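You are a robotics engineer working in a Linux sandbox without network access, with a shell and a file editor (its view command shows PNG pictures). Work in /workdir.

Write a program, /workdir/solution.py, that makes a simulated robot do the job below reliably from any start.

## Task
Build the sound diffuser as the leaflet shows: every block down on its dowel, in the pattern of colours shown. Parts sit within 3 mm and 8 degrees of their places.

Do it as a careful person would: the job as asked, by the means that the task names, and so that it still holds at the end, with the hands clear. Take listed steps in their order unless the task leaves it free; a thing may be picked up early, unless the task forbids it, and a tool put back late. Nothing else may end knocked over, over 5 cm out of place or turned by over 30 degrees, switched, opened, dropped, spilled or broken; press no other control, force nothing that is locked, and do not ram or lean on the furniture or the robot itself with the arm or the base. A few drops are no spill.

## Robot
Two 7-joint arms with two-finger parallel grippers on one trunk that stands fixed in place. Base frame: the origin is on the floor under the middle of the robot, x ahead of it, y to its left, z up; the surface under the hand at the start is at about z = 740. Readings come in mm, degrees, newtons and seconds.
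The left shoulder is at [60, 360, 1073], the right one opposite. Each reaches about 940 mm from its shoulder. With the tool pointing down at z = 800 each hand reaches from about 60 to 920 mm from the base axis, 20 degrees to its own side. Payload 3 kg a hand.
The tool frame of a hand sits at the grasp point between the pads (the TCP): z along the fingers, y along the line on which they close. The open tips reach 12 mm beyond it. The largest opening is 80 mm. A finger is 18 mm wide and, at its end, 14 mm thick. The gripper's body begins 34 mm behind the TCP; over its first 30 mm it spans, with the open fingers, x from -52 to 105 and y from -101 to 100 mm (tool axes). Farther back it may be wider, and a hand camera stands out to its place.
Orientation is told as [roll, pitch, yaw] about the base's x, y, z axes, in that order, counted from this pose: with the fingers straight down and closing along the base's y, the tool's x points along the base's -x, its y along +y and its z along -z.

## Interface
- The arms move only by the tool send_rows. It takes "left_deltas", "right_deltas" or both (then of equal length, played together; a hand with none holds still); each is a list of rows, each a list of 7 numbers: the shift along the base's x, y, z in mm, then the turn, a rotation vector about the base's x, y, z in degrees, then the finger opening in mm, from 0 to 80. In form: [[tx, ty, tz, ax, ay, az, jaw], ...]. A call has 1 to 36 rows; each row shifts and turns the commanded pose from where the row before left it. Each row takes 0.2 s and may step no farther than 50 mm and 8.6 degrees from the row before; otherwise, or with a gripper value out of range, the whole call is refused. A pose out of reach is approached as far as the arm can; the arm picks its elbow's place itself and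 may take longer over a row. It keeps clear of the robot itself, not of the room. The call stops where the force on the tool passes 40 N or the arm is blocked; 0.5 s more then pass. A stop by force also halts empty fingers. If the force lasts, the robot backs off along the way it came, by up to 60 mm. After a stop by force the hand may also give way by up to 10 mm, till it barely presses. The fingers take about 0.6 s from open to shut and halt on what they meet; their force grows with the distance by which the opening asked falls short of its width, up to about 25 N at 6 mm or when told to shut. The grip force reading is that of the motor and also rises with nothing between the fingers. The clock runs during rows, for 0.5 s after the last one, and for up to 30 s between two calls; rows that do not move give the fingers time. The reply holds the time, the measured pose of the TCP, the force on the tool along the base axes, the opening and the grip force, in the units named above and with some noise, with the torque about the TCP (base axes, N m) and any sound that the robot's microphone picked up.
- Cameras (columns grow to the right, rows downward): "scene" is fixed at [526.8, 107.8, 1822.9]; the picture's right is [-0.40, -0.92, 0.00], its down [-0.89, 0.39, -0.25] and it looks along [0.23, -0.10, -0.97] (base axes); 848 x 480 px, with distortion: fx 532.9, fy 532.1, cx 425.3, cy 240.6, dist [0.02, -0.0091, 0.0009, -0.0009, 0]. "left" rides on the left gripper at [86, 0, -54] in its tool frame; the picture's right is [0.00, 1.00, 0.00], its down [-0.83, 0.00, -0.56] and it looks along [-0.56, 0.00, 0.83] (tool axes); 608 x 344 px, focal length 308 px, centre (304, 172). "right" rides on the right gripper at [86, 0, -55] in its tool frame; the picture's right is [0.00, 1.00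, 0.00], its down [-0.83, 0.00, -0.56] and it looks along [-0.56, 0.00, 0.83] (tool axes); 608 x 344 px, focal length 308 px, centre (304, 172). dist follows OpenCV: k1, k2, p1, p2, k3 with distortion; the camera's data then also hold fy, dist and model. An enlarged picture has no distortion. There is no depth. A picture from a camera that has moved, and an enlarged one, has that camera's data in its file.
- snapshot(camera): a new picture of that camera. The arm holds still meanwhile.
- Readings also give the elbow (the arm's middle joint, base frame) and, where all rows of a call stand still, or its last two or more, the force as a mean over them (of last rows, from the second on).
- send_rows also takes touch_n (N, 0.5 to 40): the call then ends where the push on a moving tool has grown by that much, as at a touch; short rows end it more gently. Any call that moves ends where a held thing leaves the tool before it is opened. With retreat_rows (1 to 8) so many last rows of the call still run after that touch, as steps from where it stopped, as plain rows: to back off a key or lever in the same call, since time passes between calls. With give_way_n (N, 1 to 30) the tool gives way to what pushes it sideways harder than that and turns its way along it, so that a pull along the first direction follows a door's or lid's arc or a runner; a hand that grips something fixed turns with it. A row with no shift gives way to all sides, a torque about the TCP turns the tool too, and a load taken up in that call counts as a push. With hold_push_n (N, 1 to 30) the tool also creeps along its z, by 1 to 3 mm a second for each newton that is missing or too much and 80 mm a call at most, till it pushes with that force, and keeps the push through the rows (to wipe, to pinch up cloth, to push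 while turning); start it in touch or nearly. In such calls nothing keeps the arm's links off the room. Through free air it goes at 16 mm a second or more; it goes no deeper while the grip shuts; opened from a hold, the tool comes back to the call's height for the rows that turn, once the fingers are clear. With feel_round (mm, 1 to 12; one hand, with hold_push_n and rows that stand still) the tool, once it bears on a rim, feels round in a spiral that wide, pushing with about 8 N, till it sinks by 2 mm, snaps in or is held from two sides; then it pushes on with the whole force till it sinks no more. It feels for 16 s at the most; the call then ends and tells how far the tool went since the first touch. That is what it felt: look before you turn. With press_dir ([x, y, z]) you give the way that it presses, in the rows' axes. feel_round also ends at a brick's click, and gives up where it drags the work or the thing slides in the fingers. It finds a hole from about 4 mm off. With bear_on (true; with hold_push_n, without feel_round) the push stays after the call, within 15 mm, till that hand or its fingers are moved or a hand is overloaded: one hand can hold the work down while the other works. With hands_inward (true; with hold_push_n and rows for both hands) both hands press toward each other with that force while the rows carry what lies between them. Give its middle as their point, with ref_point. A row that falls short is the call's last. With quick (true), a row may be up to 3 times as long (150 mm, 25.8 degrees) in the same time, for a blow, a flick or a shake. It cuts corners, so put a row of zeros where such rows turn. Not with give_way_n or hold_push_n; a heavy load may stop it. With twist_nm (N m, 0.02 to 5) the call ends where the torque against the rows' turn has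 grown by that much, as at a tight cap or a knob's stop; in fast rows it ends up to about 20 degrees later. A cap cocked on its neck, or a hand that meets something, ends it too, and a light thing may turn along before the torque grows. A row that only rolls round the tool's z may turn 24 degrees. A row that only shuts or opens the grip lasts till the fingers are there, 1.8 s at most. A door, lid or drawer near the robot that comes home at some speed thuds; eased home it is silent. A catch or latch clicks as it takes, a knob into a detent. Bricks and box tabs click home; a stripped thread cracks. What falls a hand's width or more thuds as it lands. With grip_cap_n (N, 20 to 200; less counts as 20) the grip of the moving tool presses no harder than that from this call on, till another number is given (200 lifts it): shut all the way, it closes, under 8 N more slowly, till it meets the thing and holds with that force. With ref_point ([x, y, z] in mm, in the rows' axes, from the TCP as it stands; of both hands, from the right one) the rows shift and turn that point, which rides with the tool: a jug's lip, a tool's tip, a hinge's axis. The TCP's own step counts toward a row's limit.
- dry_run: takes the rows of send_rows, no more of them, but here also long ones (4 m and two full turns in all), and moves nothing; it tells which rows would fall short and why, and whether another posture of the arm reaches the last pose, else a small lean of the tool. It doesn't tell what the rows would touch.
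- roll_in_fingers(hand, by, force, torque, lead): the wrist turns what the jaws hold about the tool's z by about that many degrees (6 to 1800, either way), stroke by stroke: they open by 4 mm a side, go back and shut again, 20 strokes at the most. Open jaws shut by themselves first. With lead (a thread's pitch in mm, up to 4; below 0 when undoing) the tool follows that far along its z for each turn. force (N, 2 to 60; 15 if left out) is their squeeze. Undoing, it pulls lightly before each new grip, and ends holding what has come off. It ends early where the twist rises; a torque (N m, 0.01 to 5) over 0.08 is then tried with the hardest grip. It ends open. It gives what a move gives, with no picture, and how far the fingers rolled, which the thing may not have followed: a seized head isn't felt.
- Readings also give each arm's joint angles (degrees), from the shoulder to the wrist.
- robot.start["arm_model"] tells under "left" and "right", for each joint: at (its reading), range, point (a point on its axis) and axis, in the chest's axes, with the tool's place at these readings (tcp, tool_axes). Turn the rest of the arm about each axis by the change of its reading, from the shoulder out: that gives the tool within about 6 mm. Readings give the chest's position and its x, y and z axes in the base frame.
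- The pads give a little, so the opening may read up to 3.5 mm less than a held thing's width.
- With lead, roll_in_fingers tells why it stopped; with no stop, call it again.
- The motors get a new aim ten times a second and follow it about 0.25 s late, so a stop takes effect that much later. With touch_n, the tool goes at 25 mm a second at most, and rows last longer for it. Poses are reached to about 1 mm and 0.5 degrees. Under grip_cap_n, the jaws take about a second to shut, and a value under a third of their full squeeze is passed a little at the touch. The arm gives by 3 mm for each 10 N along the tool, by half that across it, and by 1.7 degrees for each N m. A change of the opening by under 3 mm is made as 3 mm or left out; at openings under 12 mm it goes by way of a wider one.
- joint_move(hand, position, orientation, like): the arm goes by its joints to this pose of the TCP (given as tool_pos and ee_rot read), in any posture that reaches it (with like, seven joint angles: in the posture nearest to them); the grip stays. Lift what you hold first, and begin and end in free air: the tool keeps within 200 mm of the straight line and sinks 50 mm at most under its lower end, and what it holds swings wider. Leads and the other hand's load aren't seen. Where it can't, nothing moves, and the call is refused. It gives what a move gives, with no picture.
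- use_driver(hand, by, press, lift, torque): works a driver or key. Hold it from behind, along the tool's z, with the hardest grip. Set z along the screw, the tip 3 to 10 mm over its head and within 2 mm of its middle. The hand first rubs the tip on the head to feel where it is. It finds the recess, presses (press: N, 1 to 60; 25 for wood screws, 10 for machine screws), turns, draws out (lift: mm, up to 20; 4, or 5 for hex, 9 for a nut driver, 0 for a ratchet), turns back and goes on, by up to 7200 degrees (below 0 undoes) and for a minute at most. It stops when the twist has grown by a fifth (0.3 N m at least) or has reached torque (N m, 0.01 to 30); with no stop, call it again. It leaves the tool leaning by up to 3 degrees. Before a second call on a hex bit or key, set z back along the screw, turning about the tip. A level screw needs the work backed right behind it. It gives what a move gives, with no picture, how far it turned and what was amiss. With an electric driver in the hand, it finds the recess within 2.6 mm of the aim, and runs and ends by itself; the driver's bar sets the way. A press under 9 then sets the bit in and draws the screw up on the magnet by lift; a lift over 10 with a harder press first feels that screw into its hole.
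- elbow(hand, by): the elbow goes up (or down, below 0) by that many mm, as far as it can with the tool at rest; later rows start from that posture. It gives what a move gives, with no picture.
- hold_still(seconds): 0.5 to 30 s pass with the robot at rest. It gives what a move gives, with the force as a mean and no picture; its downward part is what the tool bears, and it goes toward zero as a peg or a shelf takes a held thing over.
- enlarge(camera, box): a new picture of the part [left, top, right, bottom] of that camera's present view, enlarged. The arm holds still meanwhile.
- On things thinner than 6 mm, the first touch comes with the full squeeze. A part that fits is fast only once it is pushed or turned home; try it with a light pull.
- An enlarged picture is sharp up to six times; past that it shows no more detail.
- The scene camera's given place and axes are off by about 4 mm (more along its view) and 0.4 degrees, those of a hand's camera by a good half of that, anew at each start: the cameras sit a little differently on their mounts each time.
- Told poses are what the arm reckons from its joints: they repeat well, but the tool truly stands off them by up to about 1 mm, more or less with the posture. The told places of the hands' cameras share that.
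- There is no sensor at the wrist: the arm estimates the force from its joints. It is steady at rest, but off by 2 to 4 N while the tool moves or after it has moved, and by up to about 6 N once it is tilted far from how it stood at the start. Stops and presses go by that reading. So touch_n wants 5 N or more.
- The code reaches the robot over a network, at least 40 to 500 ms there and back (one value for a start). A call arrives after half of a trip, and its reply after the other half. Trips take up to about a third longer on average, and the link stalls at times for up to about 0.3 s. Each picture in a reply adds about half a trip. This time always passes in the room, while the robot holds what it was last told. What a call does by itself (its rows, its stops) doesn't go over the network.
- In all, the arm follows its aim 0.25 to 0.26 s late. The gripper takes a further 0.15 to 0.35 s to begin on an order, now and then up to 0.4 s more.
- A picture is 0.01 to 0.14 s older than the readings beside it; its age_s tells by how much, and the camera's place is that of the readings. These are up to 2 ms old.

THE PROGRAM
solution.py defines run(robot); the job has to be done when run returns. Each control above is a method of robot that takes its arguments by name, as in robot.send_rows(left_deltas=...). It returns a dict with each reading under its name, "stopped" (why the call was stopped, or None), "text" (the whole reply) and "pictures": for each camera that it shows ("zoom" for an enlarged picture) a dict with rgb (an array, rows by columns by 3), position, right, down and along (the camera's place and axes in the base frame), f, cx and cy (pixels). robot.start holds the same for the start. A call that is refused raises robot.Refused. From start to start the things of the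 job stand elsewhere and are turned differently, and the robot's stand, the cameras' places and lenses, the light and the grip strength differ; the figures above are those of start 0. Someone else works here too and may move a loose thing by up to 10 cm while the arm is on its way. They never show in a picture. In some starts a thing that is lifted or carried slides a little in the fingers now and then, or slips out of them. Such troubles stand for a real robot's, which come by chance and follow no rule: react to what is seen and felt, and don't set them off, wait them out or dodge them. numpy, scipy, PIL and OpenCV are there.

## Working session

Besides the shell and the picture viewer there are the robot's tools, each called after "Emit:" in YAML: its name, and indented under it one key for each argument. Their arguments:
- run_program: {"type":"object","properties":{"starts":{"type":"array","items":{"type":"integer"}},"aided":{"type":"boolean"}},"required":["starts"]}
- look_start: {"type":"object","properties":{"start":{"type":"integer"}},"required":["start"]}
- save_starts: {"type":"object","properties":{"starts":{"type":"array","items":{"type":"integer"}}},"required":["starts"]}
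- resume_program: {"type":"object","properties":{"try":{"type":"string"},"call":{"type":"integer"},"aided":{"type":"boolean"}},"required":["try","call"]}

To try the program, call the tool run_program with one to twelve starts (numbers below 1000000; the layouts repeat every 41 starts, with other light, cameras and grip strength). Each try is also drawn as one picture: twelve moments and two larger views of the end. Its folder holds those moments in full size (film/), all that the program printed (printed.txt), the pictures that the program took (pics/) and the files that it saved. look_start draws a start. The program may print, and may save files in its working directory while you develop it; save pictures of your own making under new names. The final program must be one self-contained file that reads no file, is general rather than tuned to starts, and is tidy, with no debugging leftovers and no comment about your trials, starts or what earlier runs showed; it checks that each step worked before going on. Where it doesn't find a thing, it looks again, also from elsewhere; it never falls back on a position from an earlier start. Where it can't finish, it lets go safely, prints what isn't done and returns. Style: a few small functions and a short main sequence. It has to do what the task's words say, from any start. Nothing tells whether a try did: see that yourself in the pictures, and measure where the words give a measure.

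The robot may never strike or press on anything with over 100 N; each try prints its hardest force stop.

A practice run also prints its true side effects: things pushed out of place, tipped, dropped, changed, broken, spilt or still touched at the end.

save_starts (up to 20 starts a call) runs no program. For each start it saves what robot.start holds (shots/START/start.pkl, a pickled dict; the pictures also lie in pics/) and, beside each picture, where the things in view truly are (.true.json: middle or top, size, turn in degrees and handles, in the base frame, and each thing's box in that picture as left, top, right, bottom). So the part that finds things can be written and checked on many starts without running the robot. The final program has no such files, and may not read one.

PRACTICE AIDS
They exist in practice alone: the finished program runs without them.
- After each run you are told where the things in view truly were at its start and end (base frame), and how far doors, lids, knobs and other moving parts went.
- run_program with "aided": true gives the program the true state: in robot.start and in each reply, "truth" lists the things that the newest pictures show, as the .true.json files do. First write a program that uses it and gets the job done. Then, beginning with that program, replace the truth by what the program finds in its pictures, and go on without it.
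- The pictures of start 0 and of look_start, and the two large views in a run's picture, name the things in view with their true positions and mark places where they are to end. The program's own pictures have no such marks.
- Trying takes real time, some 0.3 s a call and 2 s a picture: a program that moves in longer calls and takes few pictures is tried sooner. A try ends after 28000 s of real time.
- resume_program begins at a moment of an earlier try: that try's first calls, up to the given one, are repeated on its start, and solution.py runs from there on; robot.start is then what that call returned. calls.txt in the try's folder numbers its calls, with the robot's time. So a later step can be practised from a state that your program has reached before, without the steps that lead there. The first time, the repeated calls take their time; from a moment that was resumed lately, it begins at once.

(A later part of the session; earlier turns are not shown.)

```bash
cd /workdir && cat dev/build.sh && wc -l src/* && cat src/a_geometry.py src/e_arm.py
```

```text
#!/bin/bash
cd /workdir
if [ "$1" = dbg ]; then cat src/[a-z]_*.py > solution.py; [ -n "$2" ] && sed -i "s/^DROPS = {}/DROPS = $2/" solution.py; else cat src/[a-y]_*.py > solution.py; fi
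python3 -c "import ast;ast.parse(open('solution.py').read())" && wc -l solution.py; python3 -m pyflakes solution.py 2>/dev/null | grep -v "redefinition\|z_debug" | head
  205 src/a_geometry.py
  182 src/b_pictures.py
  268 src/c_finding.py
   61 src/d_leaflet.py
  107 src/e_arm.py
  224 src/f_planning.py
  331 src/g_actions.py
  113 src/z_debug.py
 1491 total
"""Builds the sound diffuser: reads the leaflet, then sets each block on its dowel.

Everything is modelled as boxes in the base frame (mm, degrees). A hand's frame has its
origin at the TCP, z back up the fingers, y along their closing line and the camera at -x.
"""
import itertools
from contextlib import suppress
from dataclasses import dataclass, field, replace

import cv2
import numpy as np
from numpy.linalg import inv, norm
from scipy.ndimage import gaussian_filter, uniform_filter
from scipy.spatial.transform import Rotation
from scipy.special import expit

TABLE, TRAY_FLOOR, TRAY_RIM = 740., 748., 754.
WIDTH = 40.
HEIGHT = {'cream': 30., 'orange': 55., 'blue': 80., 'brown': 105.}  # in the leaflet's order
ROWS, COLUMNS, PITCH = 3, 6, 41.2
FRAME_HALF, RIM = np.array([134., 72.2]), 10.
FLOOR_TOP, RIM_TOP, DOWEL_TOP = 15., 22.5, 31.  # above the table
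CELLS = list(itertools.product(range(ROWS), range(COLUMNS)))  # row 0 is at the hanger

# Colours against the table's grey: means and spreads of log R/G, log G/B, log brightness.
PALETTE = {
    'table': ((0, -.02, -.1), (.05, .07, .45)),
    'rim': ((.02, -.03, -1.1), (.08, .1, .35)),
    'paper': ((.04, .06, .55), (.05, .05, .2)),
    'felt': ((-.27, .17, -.1), (.08, .08, .4)),
    'wall': ((.75, -.45, -1.), (.15, .15, .4)),
    'brass': ((.26, .9, .25), (.05, .17, .4)),
    'cream': ((.12, .29, .3), (.055, .07, .4)),
    'orange': ((.5, .78, .1), (.08, .2, .45)),
    'blue': ((-.34, -.23, -.25), (.11, .07, .45)),
    'brown': ((.32, .28, -.65), (.1, .1, .35))}
UNSEEN = 255
SURE = .35  # least product of matching edges, matching colour and contrast for a block
MAP_STEP = 3.
MAP = np.stack(np.meshgrid(np.arange(270, 1050, MAP_STEP), np.arange(-690, 690, MAP_STEP),
                           indexing='ij'), -1)

PATIENCE = 6  # setbacks in a row before giving up
HOPELESS = -1000.
FOLDED, STRETCH = 185., 700.  # nearest and farthest that a wrist is taken from its shoulder
APPROACH, RELEASE = 10., 5.  # the fingers' opening beyond a block's width
RIM_OPENING = 28.
NUDGES = 1.3 * np.array([(0, 0, 0), (1, 1, 0), (-1, -1, 0), (1, -1, 0), (-1, 1, 0)])
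# x, y towards the hand's own side, z, pitch, yaw
VIEWPOINTS = ((600, 300, 1150, 34, 0), (720, 300, 1080, 15, 0), (730, 300, 1130, 34, 180),
              (680, 80, 1150, 34, 180))


class Setback(Exception):
    """A step did not work out; the table has to be looked over again."""


def require(condition, trouble):
    if not condition:
        raise Setback(trouble)


# ---------------------------------------------------------------- geometry

def pose(position=(0, 0, 0), angles=(0, 0, 0)):
    matrix = np.eye(4)
    matrix[:3, :3] = Rotation.from_euler('xyz', angles, degrees=True).as_matrix()
    matrix[:3, 3] = position
    return matrix


def turned(yaw):
    return pose(angles=(0, 0, yaw))


def tilted(vector):
    return pose(angles=Rotation.from_rotvec(vector).as_euler('xyz', degrees=True))


def raised(at, height):
    return pose((0, 0, height)) @ at


def at_height(at, z):
    return raised(at, z - at[2, 3])


def angles_of(at):
    return Rotation.from_matrix(at[..., :3, :3]).as_euler('xyz', degrees=True)


def turn_vector(at):
    return Rotation.from_matrix(at[:3, :3]).as_rotvec(degrees=True)


def apply(at, points):
    return np.asarray(points, float) @ at[:3, :3].T + at[:3, 3]


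def upright(at, z):
    return pose((*at[:2, 3], z), (0, 0, angles_of(at)[2]))


def lean(poses):
    return np.degrees(np.arccos(poses[..., 2, 2].clip(-1, 1)))


def unit(vectors):
    return vectors / norm(vectors, axis=-1, keepdims=True)


@dataclass(eq=False)
class Box:
    kind: str
    at: np.ndarray
    half: np.ndarray
    radius: float = 0.

    @property
    def centre(self):
        return self.at[:3, 3]

    @property
    def corners(self):
        return apply(self.at, CORNERS * self.half)


def span(kind, corner, opposite, radius=0.):
    corner, opposite = np.array(corner, float), np.array(opposite, float)
    return Box(kind, pose((corner + opposite) / 2), abs(opposite - corner) / 2, radius)


def moved(boxes, motion):
    return [replace(box, at=motion @ box.at) for box in boxes]


def block_at(colour, at):
    return Box(colour, at, np.array([WIDTH, WIDTH, HEIGHT[colour]]) / 2, 1.)


def width_in(hand, block):
    """A block's extent along the line on which the fingers close."""
    return 2 * abs(hand[:3, 1] @ block.at[:3, :3]) @ block.half


def cell_pose(cell, height):
    row, column = cell
    return pose(((column - (COLUMNS - 1) / 2) * PITCH, ((ROWS - 1) / 2 - row) * PITCH, height))


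def seat(cell, colour):
    return cell_pose(cell, FLOOR_TOP + HEIGHT[colour] / 2)


def rim_boxes(a, b, top):
    return [box for s in (-1, 1) for box in (span('rim', (-a, s * (b - RIM), 3), (a, s * b, top), .3),
                                             span('rim', (s * (a - RIM), -b, 3), (s * a, b, top), .3))]


def tray_boxes(trays):
    return trays + [box for tray in trays for box in moved(rim_boxes(*tray.half[:2], TRAY_RIM - TABLE), tray.at)]


def frame_boxes(placed):
    """The frame, hanger at +y, with the blocks that are in it."""
    a, b = FRAME_HALF
    boxes = [span('floor', (RIM - a, RIM - b, 8), (a - RIM, b - RIM, FLOOR_TOP))] + rim_boxes(a, b, RIM_TOP)
    for cell in CELLS:
        boxes.append(block_at(placed[cell], seat(cell, placed[cell])) if cell in placed else
                     Box('dowel', cell_pose(cell, DOWEL_TOP - 10), np.array([4, 4, 10.]), 3.99))
    return boxes


def finger_boxes(opening, margin=0.):
    return [span('hand', (-10 - margin, s * (opening / 2 - margin), low - margin),
                 (10 + margin, s * (opening / 2 + thick + margin), high))
            for s in (-1, 1) for low, high, thick in ((-12, 5, 14), (5, 15, 20), (15, 34, 26))]


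def hand_boxes(opening):
    return finger_boxes(opening) + [span('hand', (-22, -102, 33), (22, 102, 115)),
                                    span('hand', (28, -17, 43), (55, 17, 88)),
                                    span('hand', (-110, -16, 46), (-28, 16, 95)),
                                    span('hand', (-55, -55, 95), (55, 55, 300))]


def gaps(poses, parts, obstacles):
    """Clearance [pose, obstacle] of a body whose parts lie along its own axes."""
    at = inv(poses)[:, None] @ np.array([box.at for box in obstacles])
    axes, half = at[..., :3, :3], np.array([box.half for box in obstacles])
    spread = np.einsum('nmij,mj->nmi', abs(axes), half)
    found = []
    for part in parts:
        offset = at[..., :3, 3] - part.centre
        theirs = abs(np.einsum('nmji,nmj->nmi', axes, offset)) - half - part.half @ abs(axes)
        found.append(np.maximum(abs(offset) - part.half - spread, theirs).max(2))
    return np.min(found, 0)


CORNERS = np.array(list(itertools.product((-1, 1), repeat=3)))
EDGES = np.array([(a, b) for a, b in itertools.combinations(range(8), 2) if CORNERS[a] @ CORNERS[b] == 1])
QUARTERS = np.array([turned(90 * k) for k in range(4)])
TABLE_TOP = span('table', (0, -1000, TABLE - 50), (1500, 1000, TABLE))


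# ---------------------------------------------------------------- the arms

class Arm:
    """One arm with its gripper and camera."""

    def __init__(self, robot, side):
        self.robot, self.side, self.sign = robot, side, 1 if side == 'left' else -1
        self.shoulder = np.array([60, 360 * self.sign, 1073.])
        self.reading, self.jaw = robot.start, 80.
        self.told_mount = self.mount = self.grey = None
        self.held = None  # the gripped block, in the hand's frame

    @property
    def at(self):
        return pose(self.reading[self.side + '_tool_pos'], self.reading[self.side + '_ee_rot'])

    @property
    def opening(self):
        return self.reading[self.side + '_opening']

    def posture(self, poses):
        """With the elbow up: the wrist's distance from the shoulder, how far its bend is from
        the straight line where the arm loses its way, and its turn from the middle of its range."""
        up = poses[..., :3, 2]
        forearm = offset = poses[..., :3, 3] + 207 * up - self.shoulder
        for _ in range(3):
            outward = unit(np.cross(up, np.cross(forearm, up)))
            wrist = offset - 88 * outward
            stretch, ahead = norm(wrist, axis=-1, keepdims=True), unit(wrist * (1, 1, 0))
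            dip = np.arccos((stretch / 786 + 60.6 / stretch).clip(-1, 1)) + .21 - np.arcsin(wrist[..., 2:] / stretch)
            bend = (up * (ahead * np.sin(dip) + (0, 0, 1) * np.cos(dip))).sum(-1)
            forearm = ahead * np.cos(dip) - (0, 0, 1) * np.sin(dip)
            forearm += ahead * (.3 - bend[..., None]).clip(0)
        x, y = np.moveaxis(np.einsum('...i,...ij->...j', outward, poses[..., :3, :2]), -1, 0)
        turn = (np.degrees(np.arctan2(-y, x)) + 45 * self.sign + 180) % 360 - 180
        return stretch[..., 0], bend - .6 * abs(np.cross(ahead, up)[..., 2]), turn

    def reaches(self, poses, middle):
        """Whether the hand gets there, and above it, with the wrist clear of the other arm and the room."""
        stretch, bend, turn = self.posture(np.array([poses, raised(poses, 150)]))
        outward = self.sign * (poses[..., 1, 3] + 207 * poses[..., 1, 2] - middle)
        easy = (stretch > FOLDED) & (stretch < STRETCH) & (bend > -.25) & (abs(turn) < 148 - .2 * lean(poses))
        return easy.all(0) & (outward > -260) & (outward < 520) & (lean(poses) < 65)

    def path(self, start, end, step):
        """Poses in a straight line to the end, the hand's turn staying within the wrist's range."""
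        def state(at):
            tilt = np.cross((0, 0, 1), at[:3, 2]) / np.sinc(lean(at) / 180)
            yaw = angles_of(inv(tilted(tilt)) @ at)[2]
            x, y = at[:2, 3] - self.shoulder[:2]
            about = np.degrees(np.arctan2(y, x)) - 45 * self.sign + self.posture(at)[2]
            return np.r_[at[:3, 3], tilt, (yaw - about + 180) % 360 - 180 + about]

        shift, tilt, spin = map(norm, np.split(state(end) - state(start), (3, 6)))
        count = int(np.ceil(max(shift / step, (np.degrees(tilt) + spin) / 8.4)))
        return [pose(between[:3]) @ tilted(between[3:6]) @ turned(between[6])
                for between in np.linspace(state(start), state(end), 1 + count)[1:]]

    def rows(self, targets, step):
        last = self.at
        for target in targets:
            for at in self.path(last, target, step):
                yield [*(at - last)[:3, 3].tolist(), *turn_vector(at @ inv(last)).tolist(), self.jaw]
                last = at
        yield [0.] * 6 + [self.jaw]

    def move(self, *targets, step=45, **options):
        """Moves through the targets; gives the reason if it was stopped."""
        rows = list(self.rows(targets, step))
        for first in range(0, len(rows), 36):
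            self.reading = self.robot.send_rows(**{self.side + '_deltas': rows[first:first + 36]}, **options)
            if self.reading['stopped']:
                return self.reading['stopped']
        return None

    def go(self, *targets, slack=6, **options):
        stop = self.move(*targets, **options)
        require(not stop, f'the {self.side} arm {stop}')
        require(norm((self.at - targets[-1])[:3, 3]) < slack, f'the {self.side} arm fell short')

    def raise_elbow(self):
        """Turning the hand lets the elbow wander aside, towards the wall or the other arm."""
        aside = unit(np.cross((0, 0, 1), apply(self.at, (0, 0, 207)) - self.shoulder))
        if abs((self.reading[self.side + '_elbow'] - self.shoulder) @ aside) > 60:
            self.reading = self.robot.elbow(hand=self.side, by=200)

    def set_jaw(self, opening):
        self.jaw = float(opening)
        self.move()

    def picture(self, box=None):
        if box:
            return self.robot.enlarge(camera=self.side, box=box)['pictures']['zoom']
        return self.robot.snapshot(camera=self.side)['pictures'][self.side]

    def find_mount(self, pictures):
        self.reading = self.robot.hold_still(seconds=.5)
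        self.told_mount = inv(self.at) @ camera_pose(self.picture())
        self.grey = table_grey(pictures[0]['rgb'])
        self.mount = true_mount(pictures, self.told_mount, self.grey)

    def view(self, picture):
        hand = camera_pose(picture) @ inv(self.told_mount)
        return View(picture, hand @ self.mount, hand, self.opening, self.grey)

    def look(self, box=None):
        return self.view(self.picture(box))
```

```bash
cd /workdir && cat src/f_planning.py
```

```text
# ---------------------------------------------------------------- planning

@dataclass
class Table:
    """What is known of the things on the table."""
    pattern: dict = field(default_factory=dict)
    leaflet: Box = None
    frame: np.ndarray = None
    middle: float = 0.
    ground: np.ndarray = None
    trays: list = field(default_factory=list)
    blocks: list = field(default_factory=list)
    placed: dict = field(default_factory=dict)
    last_spot: np.ndarray = None
    setbacks: int = 0  # since a block was last set in

    def empty_cells(self, colour=None):
        return [cell for cell in CELLS if cell not in self.placed and colour in (None, self.pattern.get(cell))]

    def missing(self, colour):
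        return len(self.empty_cells(colour)) - sum(block.kind == colour for block in self.blocks)

    def loose(self, without=None):
        return [block for block in self.blocks if block is not without]

    def things(self, without=None):
        return [self.leaflet] + self.loose(without) + moved(frame_boxes(self.placed), self.frame)

    def stands(self, block):
        """Whether a block is upright on the table or a tray."""
        foot = block.centre[2] - block.half[2]
        return lean(block.at) < 4 and abs(foot - level(block.centre, self.trays)) < 4


@dataclass
class Plan:
    """How an arm takes a block to its target; grip is the hand's pose on the block."""
    score: float
    arm: Arm
    block: Box
    start: np.ndarray
    grip: np.ndarray
    target: np.ndarray
    cell: tuple
    in_the_way: Box


def grips(colour, standing):
    """Poses of the hand on a block, and how awkward each is."""
    block = block_at(colour, np.eye(4))
    top = block.half[2] - min(9, HEIGHT[colour] - 24)
    if standing:
        choices = itertools.product(range(-36, 37, 12), (0, -6, 6, -11, 11), (top, top + 3, top + 6))
    else:
        choices = itertools.product(range(-180, 180, 6), range(-18, 19, 6), (0, top, -top, top + 5, -top - 5))
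    poses = np.array([pose((shift, 0, z), (0, tilt, 0)) for tilt, shift, z in choices])
    inset = (block.half - abs(poses @ (0, 0, -5, 1))[:, :3]).min(1)
    poses = poses[(inset > 5) & (gaps(poses, hand_boxes(80), [block])[:, 0] > 4)]
    return poses, abs(poses[:, 0, 3]) / 4 + (abs(poses[:, 2, 3]) - top).clip(0) / 2.5


def room(table, arms, poses, opening, least, block):
    """Clearance [arm, pose] of the hand, HOPELESS where clearing can't help, and the block in its way."""
    spot = poses.reshape(-1, 4, 4)[0, :3, 3]
    near = [box for box in [TABLE_TOP] + tray_boxes(table.trays) + table.things(block)
            if norm(box.centre - spot) < 260 + norm(box.half)]
    usable = np.array([arm.reaches(poses, table.middle) for arm in arms])
    gap = np.zeros((*poses.shape[:-2], len(near)))
    gap[usable.any(0)] = gaps(poses[usable.any(0)], hand_boxes(opening), near)
    usable &= gap[..., [box not in table.blocks for box in near]].min(-1) >= least
    return np.where(usable, gap.min(-1), HOPELESS), np.array(near)[gap.argmin(-1)]


def strain(arms, poses):
    stretch, bend, turn = np.moveaxis([arm.posture(poses) for arm in arms], 1, 0)
    return (stretch / STRETCH) ** 20 + 8 * (.4 - bend).clip(0) + (turn / 150) ** 2 + lean(poses) / 12 + (
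        lean(poses) / 55) ** 4


def plans(table, arms, blocks, targets, twist):
    """The best way for each block, all alike, to each (cell, pose) of the targets.

    With a twist about the block's axis the fingers take it by its edges instead of its faces.
    After setbacks chance has a say in the choice of arm and turn, so that a failure isn't repeated.
    """
    choices, awkward = grips(blocks[0].kind, table.stands(blocks[0]))
    sees_frame = choices[:, 0, 2] > -.5  # tilted farther, the camera looks past it
    choices = turned(twist) @ choices
    width = width_in(blocks[0].at @ choices[0], blocks[0])
    random = np.random.default_rng(table.setbacks)

    def rate(at, opening, least, plenty, block, allowed=True):
        poses = (at @ QUARTERS)[:, None] @ choices
        gap, limit = room(table, arms, poses, opening, least, block)
        gap = np.where(allowed, gap, HOPELESS)
        score = np.minimum(gap, plenty) - strain(arms, poses) - (gap < least) * (80 - 3 * gap)
        score += random.uniform(0, 2 * max(table.setbacks - 1, 0), (len(arms), len(QUARTERS), 1))
        return score, np.where(gap < least, limit, None)

    only = blocks[0] if len(blocks) == 1 else None
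    ends = [rate(at, width + RELEASE - 1, 1, 5, only, sees_frame) if cell else rate(at, width + APPROACH, 3, 9, only)
            for cell, at in targets]
    standing = np.max([put.max(1) for (_, at), (put, _) in zip(targets, ends) if lean(at) < 1], 0)
    for block in blocks:
        take, at_start = rate(block.at, width + APPROACH, 3, 9, block)
        for (cell, at), (put, at_end) in zip(targets, ends):
            own_side = np.array([arm.sign * at[1, 3] / 300 for arm in arms])
            scores = take[:, :, None] + put[:, None] - awkward + own_side[:, None, None, None]
            a, i, j, g = np.unravel_index(scores.argmax(), scores.shape)
            stand_up_later = (put.max(1) + standing - awkward).max().clip(-90) / 2 if lean(at) > 1 else 0
            yield Plan(scores.max() + stand_up_later - lean(at) / 2, arms[a], block, block.at @ QUARTERS[i],
                       choices[g], at @ QUARTERS[j], cell, at_start[a, i, g] or at_end[a, j, g])


def free_spots(table, block, keep_clear=()):
    """Roomy places to stand a block where both arms reach; a fallen one may be laid there too."""
    points = MAP[::7, ::7][table.ground[::7, ::7]]
    floors = np.array([pose((*point, level(point, table.trays))) for point in points])
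    post = span('post', (-20, -20, 0), (20, 20, 100))
    gap = gaps(floors, [post], [table.leaflet, frame_body(table.frame), *table.loose(block), *keep_clear]).min(1)
    score = np.minimum(gap, 90) - norm(points - (480, 0), axis=1) / 8
    score[(gap < 35) | (norm(points - block.centre[:2], axis=1) < 50)] = -np.inf
    attitudes = [pose((0, 0, block.half[2]))]
    if not table.stands(block):
        attitudes += [pose((0, 0, WIDTH / 2), (0, 90, yaw)) for yaw in (-100, -45, 45, 100)]
        attitudes += [pose((0, 0, WIDTH / 2 ** .5), (0, 90, 0)) @ turned(45), pose((0, 0, block.half[2]), (0, 180, 0))]
    spots = []
    while len(spots) < 8 * len(attitudes) and np.isfinite(score.max()):
        spots += [(None, floors[score.argmax()] @ attitude) for attitude in attitudes]
        score[norm(points - points[score.argmax()], axis=1) < 100] = -np.inf
    require(spots, 'there is no room to stand a block')
    return spots


def best_plan(table, arms, blocks, targets, keep_clear=(), depth=0):
    """A move to one of the targets or, failing that, one that makes way for it."""
    for twist in [0] if table.stands(blocks[0]) else [0, 15, -15, 30, -30, 45]:
        plan = max(plans(table, arms, blocks, targets, twist), key=lambda plan: plan.score)
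        if plan.score > HOPELESS:
            break
    if plan.in_the_way is None:
        return plan
    require(depth < 3 and (plan.score > HOPELESS or plan.cell), f'a {plan.block.kind} block cannot be gripped')
    block = plan.in_the_way if plan.score > HOPELESS else plan.block
    return best_plan(table, arms, [block], free_spots(table, block, keep_clear), keep_clear, depth + 1)


def next_plan(table, arms):
    """Stands up what has fallen; else sets in a block of the colour whose turn it is."""
    for block in table.blocks:
        if not table.stands(block):
            return best_plan(table, arms, [block], free_spots(table, block))
    colour = next(colour for colour in HEIGHT if table.empty_cells(colour))
    blocks = [block for block in table.blocks if block.kind == colour]
    require(blocks, f'no {colour} block is in sight')
    seats = [(cell, table.frame @ seat(cell, colour)) for cell in table.empty_cells(colour)]
    return best_plan(table, arms, blocks, seats)


def way_down(placed, cell):
    """Points over a seat, in the frame's axes, that pass each neighbour's top edge at a distance.

    The gaps are hardly wider than a block, so it may brush the taller neighbours it has passed.
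    """
    shifts = np.array(list(itertools.product(np.arange(-2.5, 2.6, .5), repeat=2)))
    around = [(HEIGHT[colour], abs((cell_pose(other, 0) - cell_pose(cell, 0))[:2, 3] - shifts) - WIDTH)
              for other, colour in placed.items() if norm(np.subtract(other, cell)) < 2]
    way = []
    for top in sorted({height for height, _ in around}, reverse=True):
        risk = sum(expit(-2 * gap).prod(1) for height, gap in around if height == top)
        brushing = sum((-.4 - gap.max(1)).clip(0) for height, gap in around if height > top)
        shift = shifts[np.argmin(np.log(risk + .002) + 6 * brushing + norm(shifts, axis=1) / 5)]
        way += [(*shift, top + 5), (*shift, top - 3)]
    return np.array(way + [(0, 0, DOWEL_TOP - FLOOR_TOP + 6), (0, 0, -3)])


def frame_body(at):
    return Box('frame', raised(at, 18), np.append(FRAME_HALF, 15))


def along(at, shift):
    return np.array([pose(part * shift) @ at for part in np.linspace(0, 1, 16)])


def plan_pull(table, arms):
    """The shift that best brings the empty cells into reach, and the blocks in its way."""
    seats = np.array([table.frame @ cell_pose(cell, 120) for cell in table.empty_cells()])
    things = [table.leaflet] + table.trays + table.blocks
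    fixed = np.array([thing not in table.blocks for thing in things])
    near_edge = max(MAP[table.ground.mean(1) > .2, 0, 0].min() - 25, 330)
    options = []
    for shift in map(np.array, itertools.product(range(0, -330, -15), range(-60, 61, 12), [0])):
        gap = gaps(along(table.frame, shift), [frame_body(np.eye(4))], things)
        pinched = gap.min(0) < np.minimum(gap[0] - .5, np.where(fixed, 8, 15))
        if not shift.any() or not (pinched[fixed].any() or
                                   (frame_body(table.frame).corners + shift)[:, 0].min() < near_edge):
            far = np.array([arm.posture(pose(shift) @ seats)[0] > STRETCH - 15 for arm in arms])
            cost = .3 * far.sum() + 3 * far.all(0).sum() + 2 * pinched.sum() + norm(shift) / 100 + shift.any()
            options.append((cost, shift, list(itertools.compress(things, pinched))))
    return min(options, key=lambda option: option[0])[1:]


def rim_grips():
    """Poses of the hand astride the rim, between two dowels."""
    (a, b), z = FRAME_HALF - RIM / 2, FLOOR_TOP + 13.5
    spots = [(k * PITCH, s * b, 0) for k in range(-2, 3) for s in (-1, 1)]
    spots += [(s * a, k * PITCH / 2, 90) for k in (-1, 1) for s in (-1, 1)]
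    return [pose((x, y, z), (0, 0, yaw + flip)) for x, y, yaw in spots for flip in (0, 180)]


def plan_rim_grip(table, arms, shift):
    """The arm and grip that pull the frame most nearly through its middle, if any is free."""
    inside = [box for box in frame_boxes(table.placed) if box.kind in HEIGHT] + [TABLE_TOP]
    options = []
    for arm, grip in itertools.product(arms, rim_grips()):
        path, hand = along(table.frame @ grip, shift), hand_boxes(RIM_OPENING)
        gap = min(gaps(path, hand, [table.leaflet] + tray_boxes(table.trays) + table.blocks).min(),
                  gaps(grip[None], hand, inside).min())
        if gap > 2 and arm.reaches(path, table.middle).all():
            lever = norm(np.cross((path[0] - table.frame)[:3, 3] * (1, 1, 0), unit(shift)))
            options.append((lever / 15 - min(gap, 10) / 3 + strain([arm], path).max(), arm, grip))
    return min(options, key=lambda option: option[0], default=(0, None, None))[1:]
```

```bash
cd /workdir && cat src/g_actions.py src/z_debug.py
```

```text
# ---------------------------------------------------------------- moving and looking

def travel(arm, table, target):
    """Up, across over everything, to above the target; turns are made away from the leaflet."""
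    held = [arm.held] if holds_block(arm) else []
    body = hand_boxes(80) + held
    hang = max(-(box.corners @ at[2, :3]).min() for box in body for at in [arm.at, *arm.path(arm.at, target, 45)])
    height = TABLE + FLOOR_TOP + max(HEIGHT.values()) + 25 + hang
    limit = min(720, table.leaflet.corners[:, 0].min() - 130) if table.leaflet else 720
    ends = [at_height(at, max(height, at[2, 3])) for at in (arm.at, target)]
    back = [pose((min(0, limit - at[0, 3]), 0, 0)) @ at for at in ends]
    arm.go(ends[0], *back, ends[1], step=30 if held else 45, slack=80)
    if not held:
        arm.raise_elbow()


def make_way(arms, table, working):
    for arm in arms:
        rest = pose((600, table.middle + 400 * arm.sign, 1050))
        if arm is not working and norm(arm.at - rest) > 5:
            travel(arm, table, rest)


def views_of(pictures):
    return [arm.view(picture) for arm in pictures for picture in pictures[arm]]


def calibrate(pictures):
    """Finds how each camera sits on its hand: its place by the fingers, its aim by the frame."""
    for arm in pictures:
        arm.find_mount(pictures[arm])
    for _ in range(2):
        frame = find_frame(views_of(pictures), {})
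        for arm in pictures:
            arm.mount = inv(aim_error([*map(arm.view, pictures[arm])], frame)) @ arm.mount


def look_over(arms, table):
    """Pictures of the whole table by each arm, from somewhat different places after each setback."""
    aside = pose((-20 * (table.setbacks % 3), 0, 25 * (table.setbacks % 2)))
    pictures = {}
    for arm in arms:
        make_way(arms, table, arm)
        arm.jaw, pictures[arm] = 80., []
        for x, y, z, pitch, yaw in VIEWPOINTS:
            travel(arm, table, aside @ pose((x, table.middle + y * arm.sign, z), (0, pitch, yaw)))
            pictures[arm].append(arm.picture())
    return pictures


def look_round(arms, table, spot):
    """Close pictures of a spot from all the sides that the nearer arm gets to."""
    arm = arms[int(spot[1] < table.middle)]
    make_way(arms, table, arm)
    arm.jaw = 80.
    stations = np.array([pose((*spot[:2], max(905, spot[2] + 120)), (0, 0, yaw)) @ pose((-back, 0, 0), (0, pitch, 0))
                         for yaw, back, pitch in zip(range(0, 360, 45), [100, 10] * 4, [0, 15] * 4)])
    clear = gaps(stations, hand_boxes(80), [table.leaflet])[:, 0] > 25
    stations = stations[clear & arm.reaches(stations, table.middle)]
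    views = []
    for station in stations[arm.posture(stations)[2].argsort()]:
        travel(arm, table, station)
        views.append(arm.look())
    return views


def read_leaflet(arms, table):
    """Reads the pattern twice, the second time enlarged."""
    arm = arms[1]
    make_way(arms, table, arm)
    for x, y in ((600, 0), (540, -80), (640, 80), (640, -150)):
        travel(arm, table, pose((x, table.middle + y, 1100), (0, -22, 0)))
        view = arm.look()
        misfit, pattern, corners, paper = find_panel(view)
        if misfit < 0:
            box = np.r_[corners.min(0) - 30, corners.max(0) + 30].clip(0, view.labels.shape[::-1] * 2)
            if find_panel(arm.look(box.astype(int).tolist()))[1] == pattern:
                table.pattern, table.leaflet = pattern, leaflet_box(view, corners, paper)
                return
    raise Setback('the leaflet could not be read')


def examine(arms, table, colour, spot, far_views=()):
    """Looks closely for a block at a spot and notes it, as set in if it is down in a cell of its colour."""
    views = look_round(arms, table, spot)
    block = find_stray(views if len(views) > 3 else views + list(far_views), colour, spot, table.things())
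    if block is None:
        return
    for cell in table.empty_cells(colour):
        offset = inv(table.frame @ seat(cell, colour)) @ block.at
        if norm(offset[:3, 3]) < 3.5 and lean(offset) < 4 and abs((angles_of(offset)[2] + 45) % 90 - 45) < 5:
            table.placed[cell] = colour
            return
    if table.stands(block):
        block.at = upright(block.at, level(block.centre, table.trays) + block.half[2])
    table.blocks.append(block)


def first_survey(arms, table):
    pictures = look_over(arms, table)
    calibrate(pictures)
    views = views_of(pictures)
    table.trays = find_trays(views)
    if len(table.trays) == 2:
        table.middle = np.mean([tray.centre[1] for tray in table.trays])
    read_leaflet(arms, table)
    table.frame = find_frame(views, {})
    wanted = {colour: table.missing(colour) for colour in HEIGHT}
    table.blocks = find_standing(views, wanted, table.trays, [table.leaflet, frame_body(table.frame)])
    return views


def survey(arms, table):
    """Finds the frame and the loose blocks; what has changed since the last time is examined."""
    if table.frame is None:
        views = first_survey(arms, table)
    else:
        views = views_of(look_over(arms, table))
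        table.frame = find_frame(views, table.placed, table.frame)
        table.blocks = [block for block in table.blocks if still_there(views, block, table.things(block))]
    table.ground = find_ground(views)
    for colour in reversed(HEIGHT):
        spots = stray_spots(views, colour, table.things(), table.last_spot)
        for _ in range(table.missing(colour) + 2):
            if table.missing(colour):
                examine(arms, table, colour, next(spots), views)


# ---------------------------------------------------------------- handling

def holds_block(arm):
    return arm.jaw == 0 and WIDTH - 4 < arm.opening < width_in(np.eye(4), arm.held) + 4


def withdrawn(at, distance):
    """The hand drawn up from a grip, its pads keeping in their planes."""
    return pose(distance * unit(np.array([0, 0, 1]) - at[:3, 1] * at[2, 1])) @ at


def pick(table, plan):
    """Takes the block, looking at it from on high and again from just above it."""
    arm, block = plan.arm, replace(plan.block, at=plan.start)
    table.blocks.remove(plan.block)
    arm.jaw = float(width_in(block.at @ plan.grip, block) + APPROACH)
    travel(arm, table, withdrawn(block.at @ plan.grip, 40))
    for distance in (40, 0):
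        seen, support = refit([arm.look()], block, (2.5, 2.5, 1.5, 0, 0, 5), table.things(), 16)
        require(support > .5 and norm(seen.centre - block.centre) < 9, f'a {block.kind} block is not where it was')
        block.at = at_height(seen.at, block.centre[2])
        grasp = block.at @ plan.grip
        arm.go(at_height(withdrawn(grasp, 40), arm.at[2, 3]), withdrawn(grasp, distance), touch_n=9)
    arm.held = replace(block, at=inv(arm.at) @ block.at)
    arm.set_jaw(0)
    require(holds_block(arm), f'the fingers missed a {block.kind} block')


def check_hold(arm, view):
    """Notes how the block sits in the fingers now."""
    require(holds_block(arm), f'a {arm.held.kind} block slipped out')
    for doubt, reach in (((2, .6, 2, .3, 1.2, .4), 24), ((4, .6, 5, .3, 5, .4), 50)):
        at, support = fit([view], [arm.held], view.hand, doubt, reach=reach)
        if support > .55:
            arm.held = moved([arm.held], inv(view.hand) @ at)[0]
            return


def check_frame(table, view, others, doubt):
    at, support = fit([view], frame_boxes(table.placed), table.frame, doubt, others, 16)
    require(support > .5 and norm((at - table.frame)[:3, 3]) < 12, 'the frame is not where it was')
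    table.frame = upright(at, TABLE)
    return at


def lower(arm, *targets):
    arm.move(*targets, step=2.5, touch_n=9)
    require(holds_block(arm), f'a {arm.held.kind} block slipped out')


def settle(arm, home, way):
    """Lowers the held block along the way, a little aside where it catches; tells if it is down."""
    for nudge in [*NUDGES, *NUDGES[:3] * 1.5]:
        short = arm.at[2, 3] - home[2, 3]
        lower(arm, *(pose(point + nudge) @ home for point in way if point[2] < short + 3))
        if arm.at[2, 3] - home[2, 3] < 3.5:
            return True
        arm.move(raised(arm.at, 6), step=6)
    return False


def release(arm):
    arm.set_jaw(max(arm.opening, WIDTH) + RELEASE)
    require(arm.opening > arm.jaw - 3, 'the fingers did not open')
    arm.go(raised(arm.at, 35), step=18, slack=15)


def insert(table, plan):
    """Lines the block up over its dowel, by pictures that show both, and lowers it home."""
    arm, place = plan.arm, inv(table.frame) @ plan.target
    travel(arm, table, plan.target @ inv(arm.held.at))
    for _ in range(4):
        view = arm.look()
        check_hold(arm, view)
        frame = check_frame(table, view, table.loose() + moved([arm.held], view.hand), (2, 2, 1.5, .15, .15, 1))
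        home = at_height(frame, (frame[2, 3] + TABLE) / 2) @ place @ inv(arm.held.at)
        way = way_down(table.placed, plan.cell) @ table.frame[:3, :3].T
        entry = raised(pose(way[0]) @ home, 2)
        close = norm((entry - arm.at)[:3, 3]) < 5
        arm.go(at_height(entry, max(arm.at[2, 3], entry[2, 3])), entry, touch_n=9)
        if close and settle(arm, home, way):
            table.placed[plan.cell], table.setbacks = arm.held.kind, 0
            return release(arm)
        arm.go(at_height(arm.at, entry[2, 3]), step=10)
    raise Setback(f'a {arm.held.kind} block would not go down on its dowel')


def put_down(table, arm, target):
    """Sets the held block down on a free place."""
    travel(arm, table, target @ inv(arm.held.at))
    check_hold(arm, arm.look())
    home = target @ inv(arm.held.at)
    arm.go(at_height(home, arm.at[2, 3]), raised(home, 15), touch_n=9)
    lower(arm, raised(home, -3))
    release(arm)


def carry_out(table, arms, plan):
    make_way(arms, table, plan.arm)
    table.last_spot = plan.block.centre
    pick(table, plan)
    try:
        if plan.cell is not None:
            return insert(table, plan)
        put_down(table, plan.arm, plan.target)
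    except Setback:
        table.last_spot = plan.arm.at[:3, 3]
        if holds_block(plan.arm):
            table.last_spot = plan.block.centre
            put_down(table, plan.arm, plan.start)
        raise
    table.last_spot = plan.target[:3, 3]
    if table.stands(plan.block):
        table.blocks.append(replace(plan.block, at=plan.target))
    else:
        examine(arms, table, plan.block.kind, table.last_spot)
        require(not table.missing(plan.block.kind), f'a {plan.block.kind} block is not where it was put')


def pull_frame(table, arms):
    """Draws the frame nearer by its rim where cells are out of reach, clearing its way first."""
    shift, in_the_way = plan_pull(table, arms)
    if not shift.any():
        return
    lane = [frame_body(at) for at in along(table.frame, shift)]
    while any(block in table.blocks for block in in_the_way):
        block = next(block for block in in_the_way if block in table.blocks)
        carry_out(table, arms, best_plan(table, arms, [block], free_spots(table, block, lane), lane))
    arm, grip = plan_rim_grip(table, arms, shift)
    if arm is None:
        return
    make_way(arms, table, arm)
    arm.jaw = RIM_OPENING
    travel(arm, table, table.frame @ grip)
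    for lift in (40, 0):
        check_frame(table, arm.look(), table.loose(), (3, 3, 0, 0, 0, 1))
        arm.go(at_height(table.frame @ grip, arm.at[2, 3]), raised(table.frame @ grip, lift), touch_n=9)
    arm.set_jaw(0)
    require(abs(arm.opening - RIM) < 4, 'the fingers missed the rim')
    arm.go(pose(shift) @ arm.at, step=8, touch_n=20)
    arm.set_jaw(RIM_OPENING)
    table.frame = pose(shift) @ table.frame
    travel(arm, table, arm.at)
    check_frame(table, arm.look(), table.loose(), (3, 3, 0, 0, 0, 2))


def back_off(arm):
    """Sets down what a hand still holds, lets go and takes the hand straight up."""
    if holds_block(arm):
        arm.move(at_height(arm.at, TABLE + 15), step=5, touch_n=9)
    if arm.jaw == 0:
        arm.set_jaw(min(80., arm.opening + 6))
    arm.move(at_height(arm.at, max(arm.at[2, 3], 930)), step=20)


# ---------------------------------------------------------------- the job

def set_next_block(table, arms):
    for _ in range(8):
        plan = next_plan(table, arms)
        carry_out(table, arms, plan)
        if plan.cell is not None:
            return
    raise Setback('the blocks keep getting in the way')


def inspect(arms, table):
    """Looks round the full frame; a block not seen down in its place counts as lost."""
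    views = look_round(arms, table, raised(table.frame, 120)[:3, 3])
    table.frame = find_frame(views, table.placed, table.frame)
    parts = moved(frame_boxes(table.placed), table.frame)
    for cell, block in zip(CELLS, parts[-len(CELLS):]):
        if not looks_seated(views, block, [box for box in parts if box is not block]):
            table.last_spot = block.centre
            del table.placed[cell]
    require(not table.empty_cells(), 'not every block is down in its place')


def build(arms, table):
    survey(arms, table)
    require(table.setbacks > 2 or not any(map(table.missing, HEIGHT)), 'not all the blocks are in sight')
    if table.empty_cells() and all(map(table.stands, table.blocks)):
        pull_frame(table, arms)
    while table.empty_cells():
        set_next_block(table, arms)
    inspect(arms, table)
    make_way(arms, table, None)


def run(robot):
    arms, table = [Arm(robot, 'left'), Arm(robot, 'right')], Table()
    for _ in range(4 * PATIENCE):
        try:
            return build(arms, table)
        except Exception as trouble:  # whatever it is, the hands let go before anything else
            print(f'Setback: {trouble}.')
        for arm in arms:
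            with suppress(robot.Refused):
                back_off(arm)
        table.setbacks += 1
        if table.setbacks == PATIENCE:
            break
    print('Not done. Cells (row, column) without their block:', table.empty_cells())


# ======== debug wrapper
DROPS = {}
import pickle, builtins, time as _time
_log=open('log.txt','w')
def dprint(*a,**k): builtins.print(*a,**k,file=_log,flush=True)
def print(*a,**k): builtins.print(_n[0],*[str(x)[:110] for x in a],**k); dprint('##',_n[0],*a,**k)
np.set_printoptions(precision=2, suppress=True, linewidth=220)
import warnings; warnings.simplefilter('ignore')
def six(m): return np.r_[m[:3,3], angles_of(m)]
def plain(bs): return [(b.kind,b.at,b.half,b.radius) for b in bs]
_n=[0]; _E=[1e3]; _T=[None]; _drop=[None]; _ins=[0]
_picture=Arm.picture
def picture(self,box=None):
    p=dict(_picture(self,box)); p['n']=_n[0]; return p
Arm.picture=picture
_tm=true_mount
def true_mount(pictures,mount,grey):
    m=_tm(pictures,mount,grey); dprint('MOUNT',_n[0],six(mount),(inv(mount)@m)[:3,3]); return m
_ae=aim_error
def aim_error(views,frame):
    _quiet[0]+=1; r=_ae(views,frame); _quiet[0]-=1; dprint('AIM',angles_of(r)); return r
_ff=find_frame
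def find_frame(views,placed,*g):
    r=_ff(views,placed,*g); dprint('FRAME',six(r)[[0,1,5]],'%.2f'%_fit(views,frame_boxes(placed),r,(1,1,0,0,0,.5))[1]); return r
_view=Arm.view
def view(self,p):
    v=_view(self,p); v.n=p['n']
    pickle.dump((v.matrix,v.hand,self.opening,v.grey),open('view_%04d.pkl'%v.n,'wb'))
    return v
Arm.view=view
_fit=fit; _quiet=[0]
def fit(views, parts, at, doubt, others=(), reach=10):
    r=_fit(views, parts, at, doubt, others, reach)
    if len(views)==1 and not _quiet[0]:
        dprint('   fit',_n[0],parts[0].kind,six(inv(at)@r[0]),'%.2f'%r[1]); pickle.dump((plain(parts),at,doubt,plain(others),reach),open('fit_%04d_%s.pkl'%(_n[0],parts[0].kind),'wb'))
    return r
_move=Arm.move
def move(self,*t,**k):
    r=_move(self,*t,**k); d=self.reading; s=self.side
    if s=='left' and _T[0] and _T[0].frame is not None: _E[0]=min(_E[0],_T[0].middle+640-d['left_elbow'][1])
    extra=[l[:150] for l in d['text'].split('\n') if l and not l.startswith(('left_','right_','chest','time','left joints','right joints','stopped'))]
    aim=t[-1] if t else self.at
    if r or k.get('touch_n') or extra or norm((self.at-aim)[:3,3])>4:
        dprint('  mv',_n[0],s[0],'t%.0f'%d['time'],six(self.at).round(1),'err',(six(self.at)-six(aim)).round(1)[:3],'F',d[s+'_wrist_force'],'w',d[s+'_opening'],(r or '')[:70],extra or '')
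    return r
Arm.move=move
_re=Arm.raise_elbow
def raise_elbow(self):
    n=_n[0]; e=self.reading[self.side+'_elbow']; a=self.at; _re(self)
    if _n[0]>n: dprint('ELBOW',n,self.side,e,self.reading[self.side+'_elbow'],'%.1f'%norm((self.at-a)[:3,3]),self.opening)
Arm.raise_elbow=raise_elbow
_rows=Arm.rows
def rows(self,targets,step):
    R=list(_rows(self,targets,step))
    if _drop[0] is not None and self.jaw==0 and len(R)>8:
        for r in R[int(_drop[0]*(len(R)-1)):]: r[6]=52.
        R+=[[0.]*6+[52.]]*2+[[0.]*7]*4; _drop[0]=None
    return R
Arm.rows=rows
_insert=insert
def insert(table,plan):
    _ins[0]+=1; _drop[0]=DROPS.get(_ins[0]); return _insert(table,plan)
_settle=settle
def settle(arm,home,way):
    n=_n[0]; r=_settle(arm,home,way); dprint('SETTLE',n,_n[0]-n,r,'%.1f'%(arm.at-home)[2,3]); return r
_carry=carry_out
def carry_out(table,arms,p):
    dprint('PLAN',_n[0],p.arm.side,p.block.kind,p.block.centre.round(),'->',p.cell,p.target[:3,3].round(),'lean %.0f>%.0f'%(lean(p.start),lean(p.target)),'grip',six(p.grip)[[0,2,5]],'%.0f>%.0f'%(lean(p.start@p.grip),lean(p.target@p.grip)),'score %.1f'%p.score,'wall %.0f'%_E[0])
    _carry(table,arms,p)
_pp=plan_pull
def plan_pull(t,a):
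    r=_pp(t,a); dprint('PULL',six(t.frame),r[0],[b.centre.round() for b in r[1]]); return r
_lk=likeliest
def likeliest(*a):
    _quiet[0]+=1; r=_lk(*a); _quiet[0]-=1
    if r[0]>.25 or a[2][3]: dprint('%s %.2f'%(r[1].kind[:2],r[0]),r[1].centre[:2].round().astype(int),end='; ')
    return r
_fs=find_stray
def find_stray(views,colour,spot,known):
    pickle.dump(([v.n for v in views],colour,spot,plain(known)),open('stray_%04d.pkl'%_n[0],'wb')); t0=_time.time()
    dprint('\nSTRAY',_n[0],colour,spot,len(views),end=' '); b=_fs(views,colour,spot,known)
    dprint(b and (six(b.at).round(),'lean %.0f'%lean(b.at),'hole %.2f %.2f'%(hole_sign(views,b,known),hole_sign(views,replace(b,at=b.at@pose(angles=(180,0,0))),known))),'%.0fs'%(_time.time()-t0))
    return b
_ss=stray_spots
def stray_spots(views,colour,known,near):
    if _T[0].missing(colour): pickle.dump(([v.n for v in views],colour,plain(known),near),open('spots_%04d_%s.pkl'%(_n[0],colour),'wb'))
    return _ss(views,colour,known,near)
_sv=survey
def survey(arms,table):
    _T[0]=table; _sv(arms,table); dprint('\nSURVEY',_n[0],len(table.blocks),len(table.placed))
_ls=looks_seated
def looks_seated(views,block,others):
    seen,support=refit(views,block,(.5,.5,6,0,0,1),others,16); r=_ls(views,block,others)
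    dprint('SEATED',block.kind,block.centre.round(),(seen.centre-block.centre).round(1),'%.2f %.2f'%(support,share(views,block,[block.kind],others)),r); return r
_build=build
def build(arms,table):
    try: return _build(arms,table)
    except Setback: raise
    except Exception:
        import traceback; dprint(traceback.format_exc()); raise
class Counter:
    Refused=Exception
    def __init__(s,r): s.r=r; s.start=r.start; s.Refused=r.Refused
    def __getattr__(s,k):
        def f(**kw):
            _n[0]+=1; return getattr(s.r,k)(**kw)
        return f
_run=run
def run(robot):
    _run(Counter(robot)); t=_T[0]; print('wall %.0f'%_E[0],'cpu %.0f'%_time.process_time())
    pickle.dump((t.frame,t.placed,plain(t.blocks)),open('end.pkl','wb'))
```

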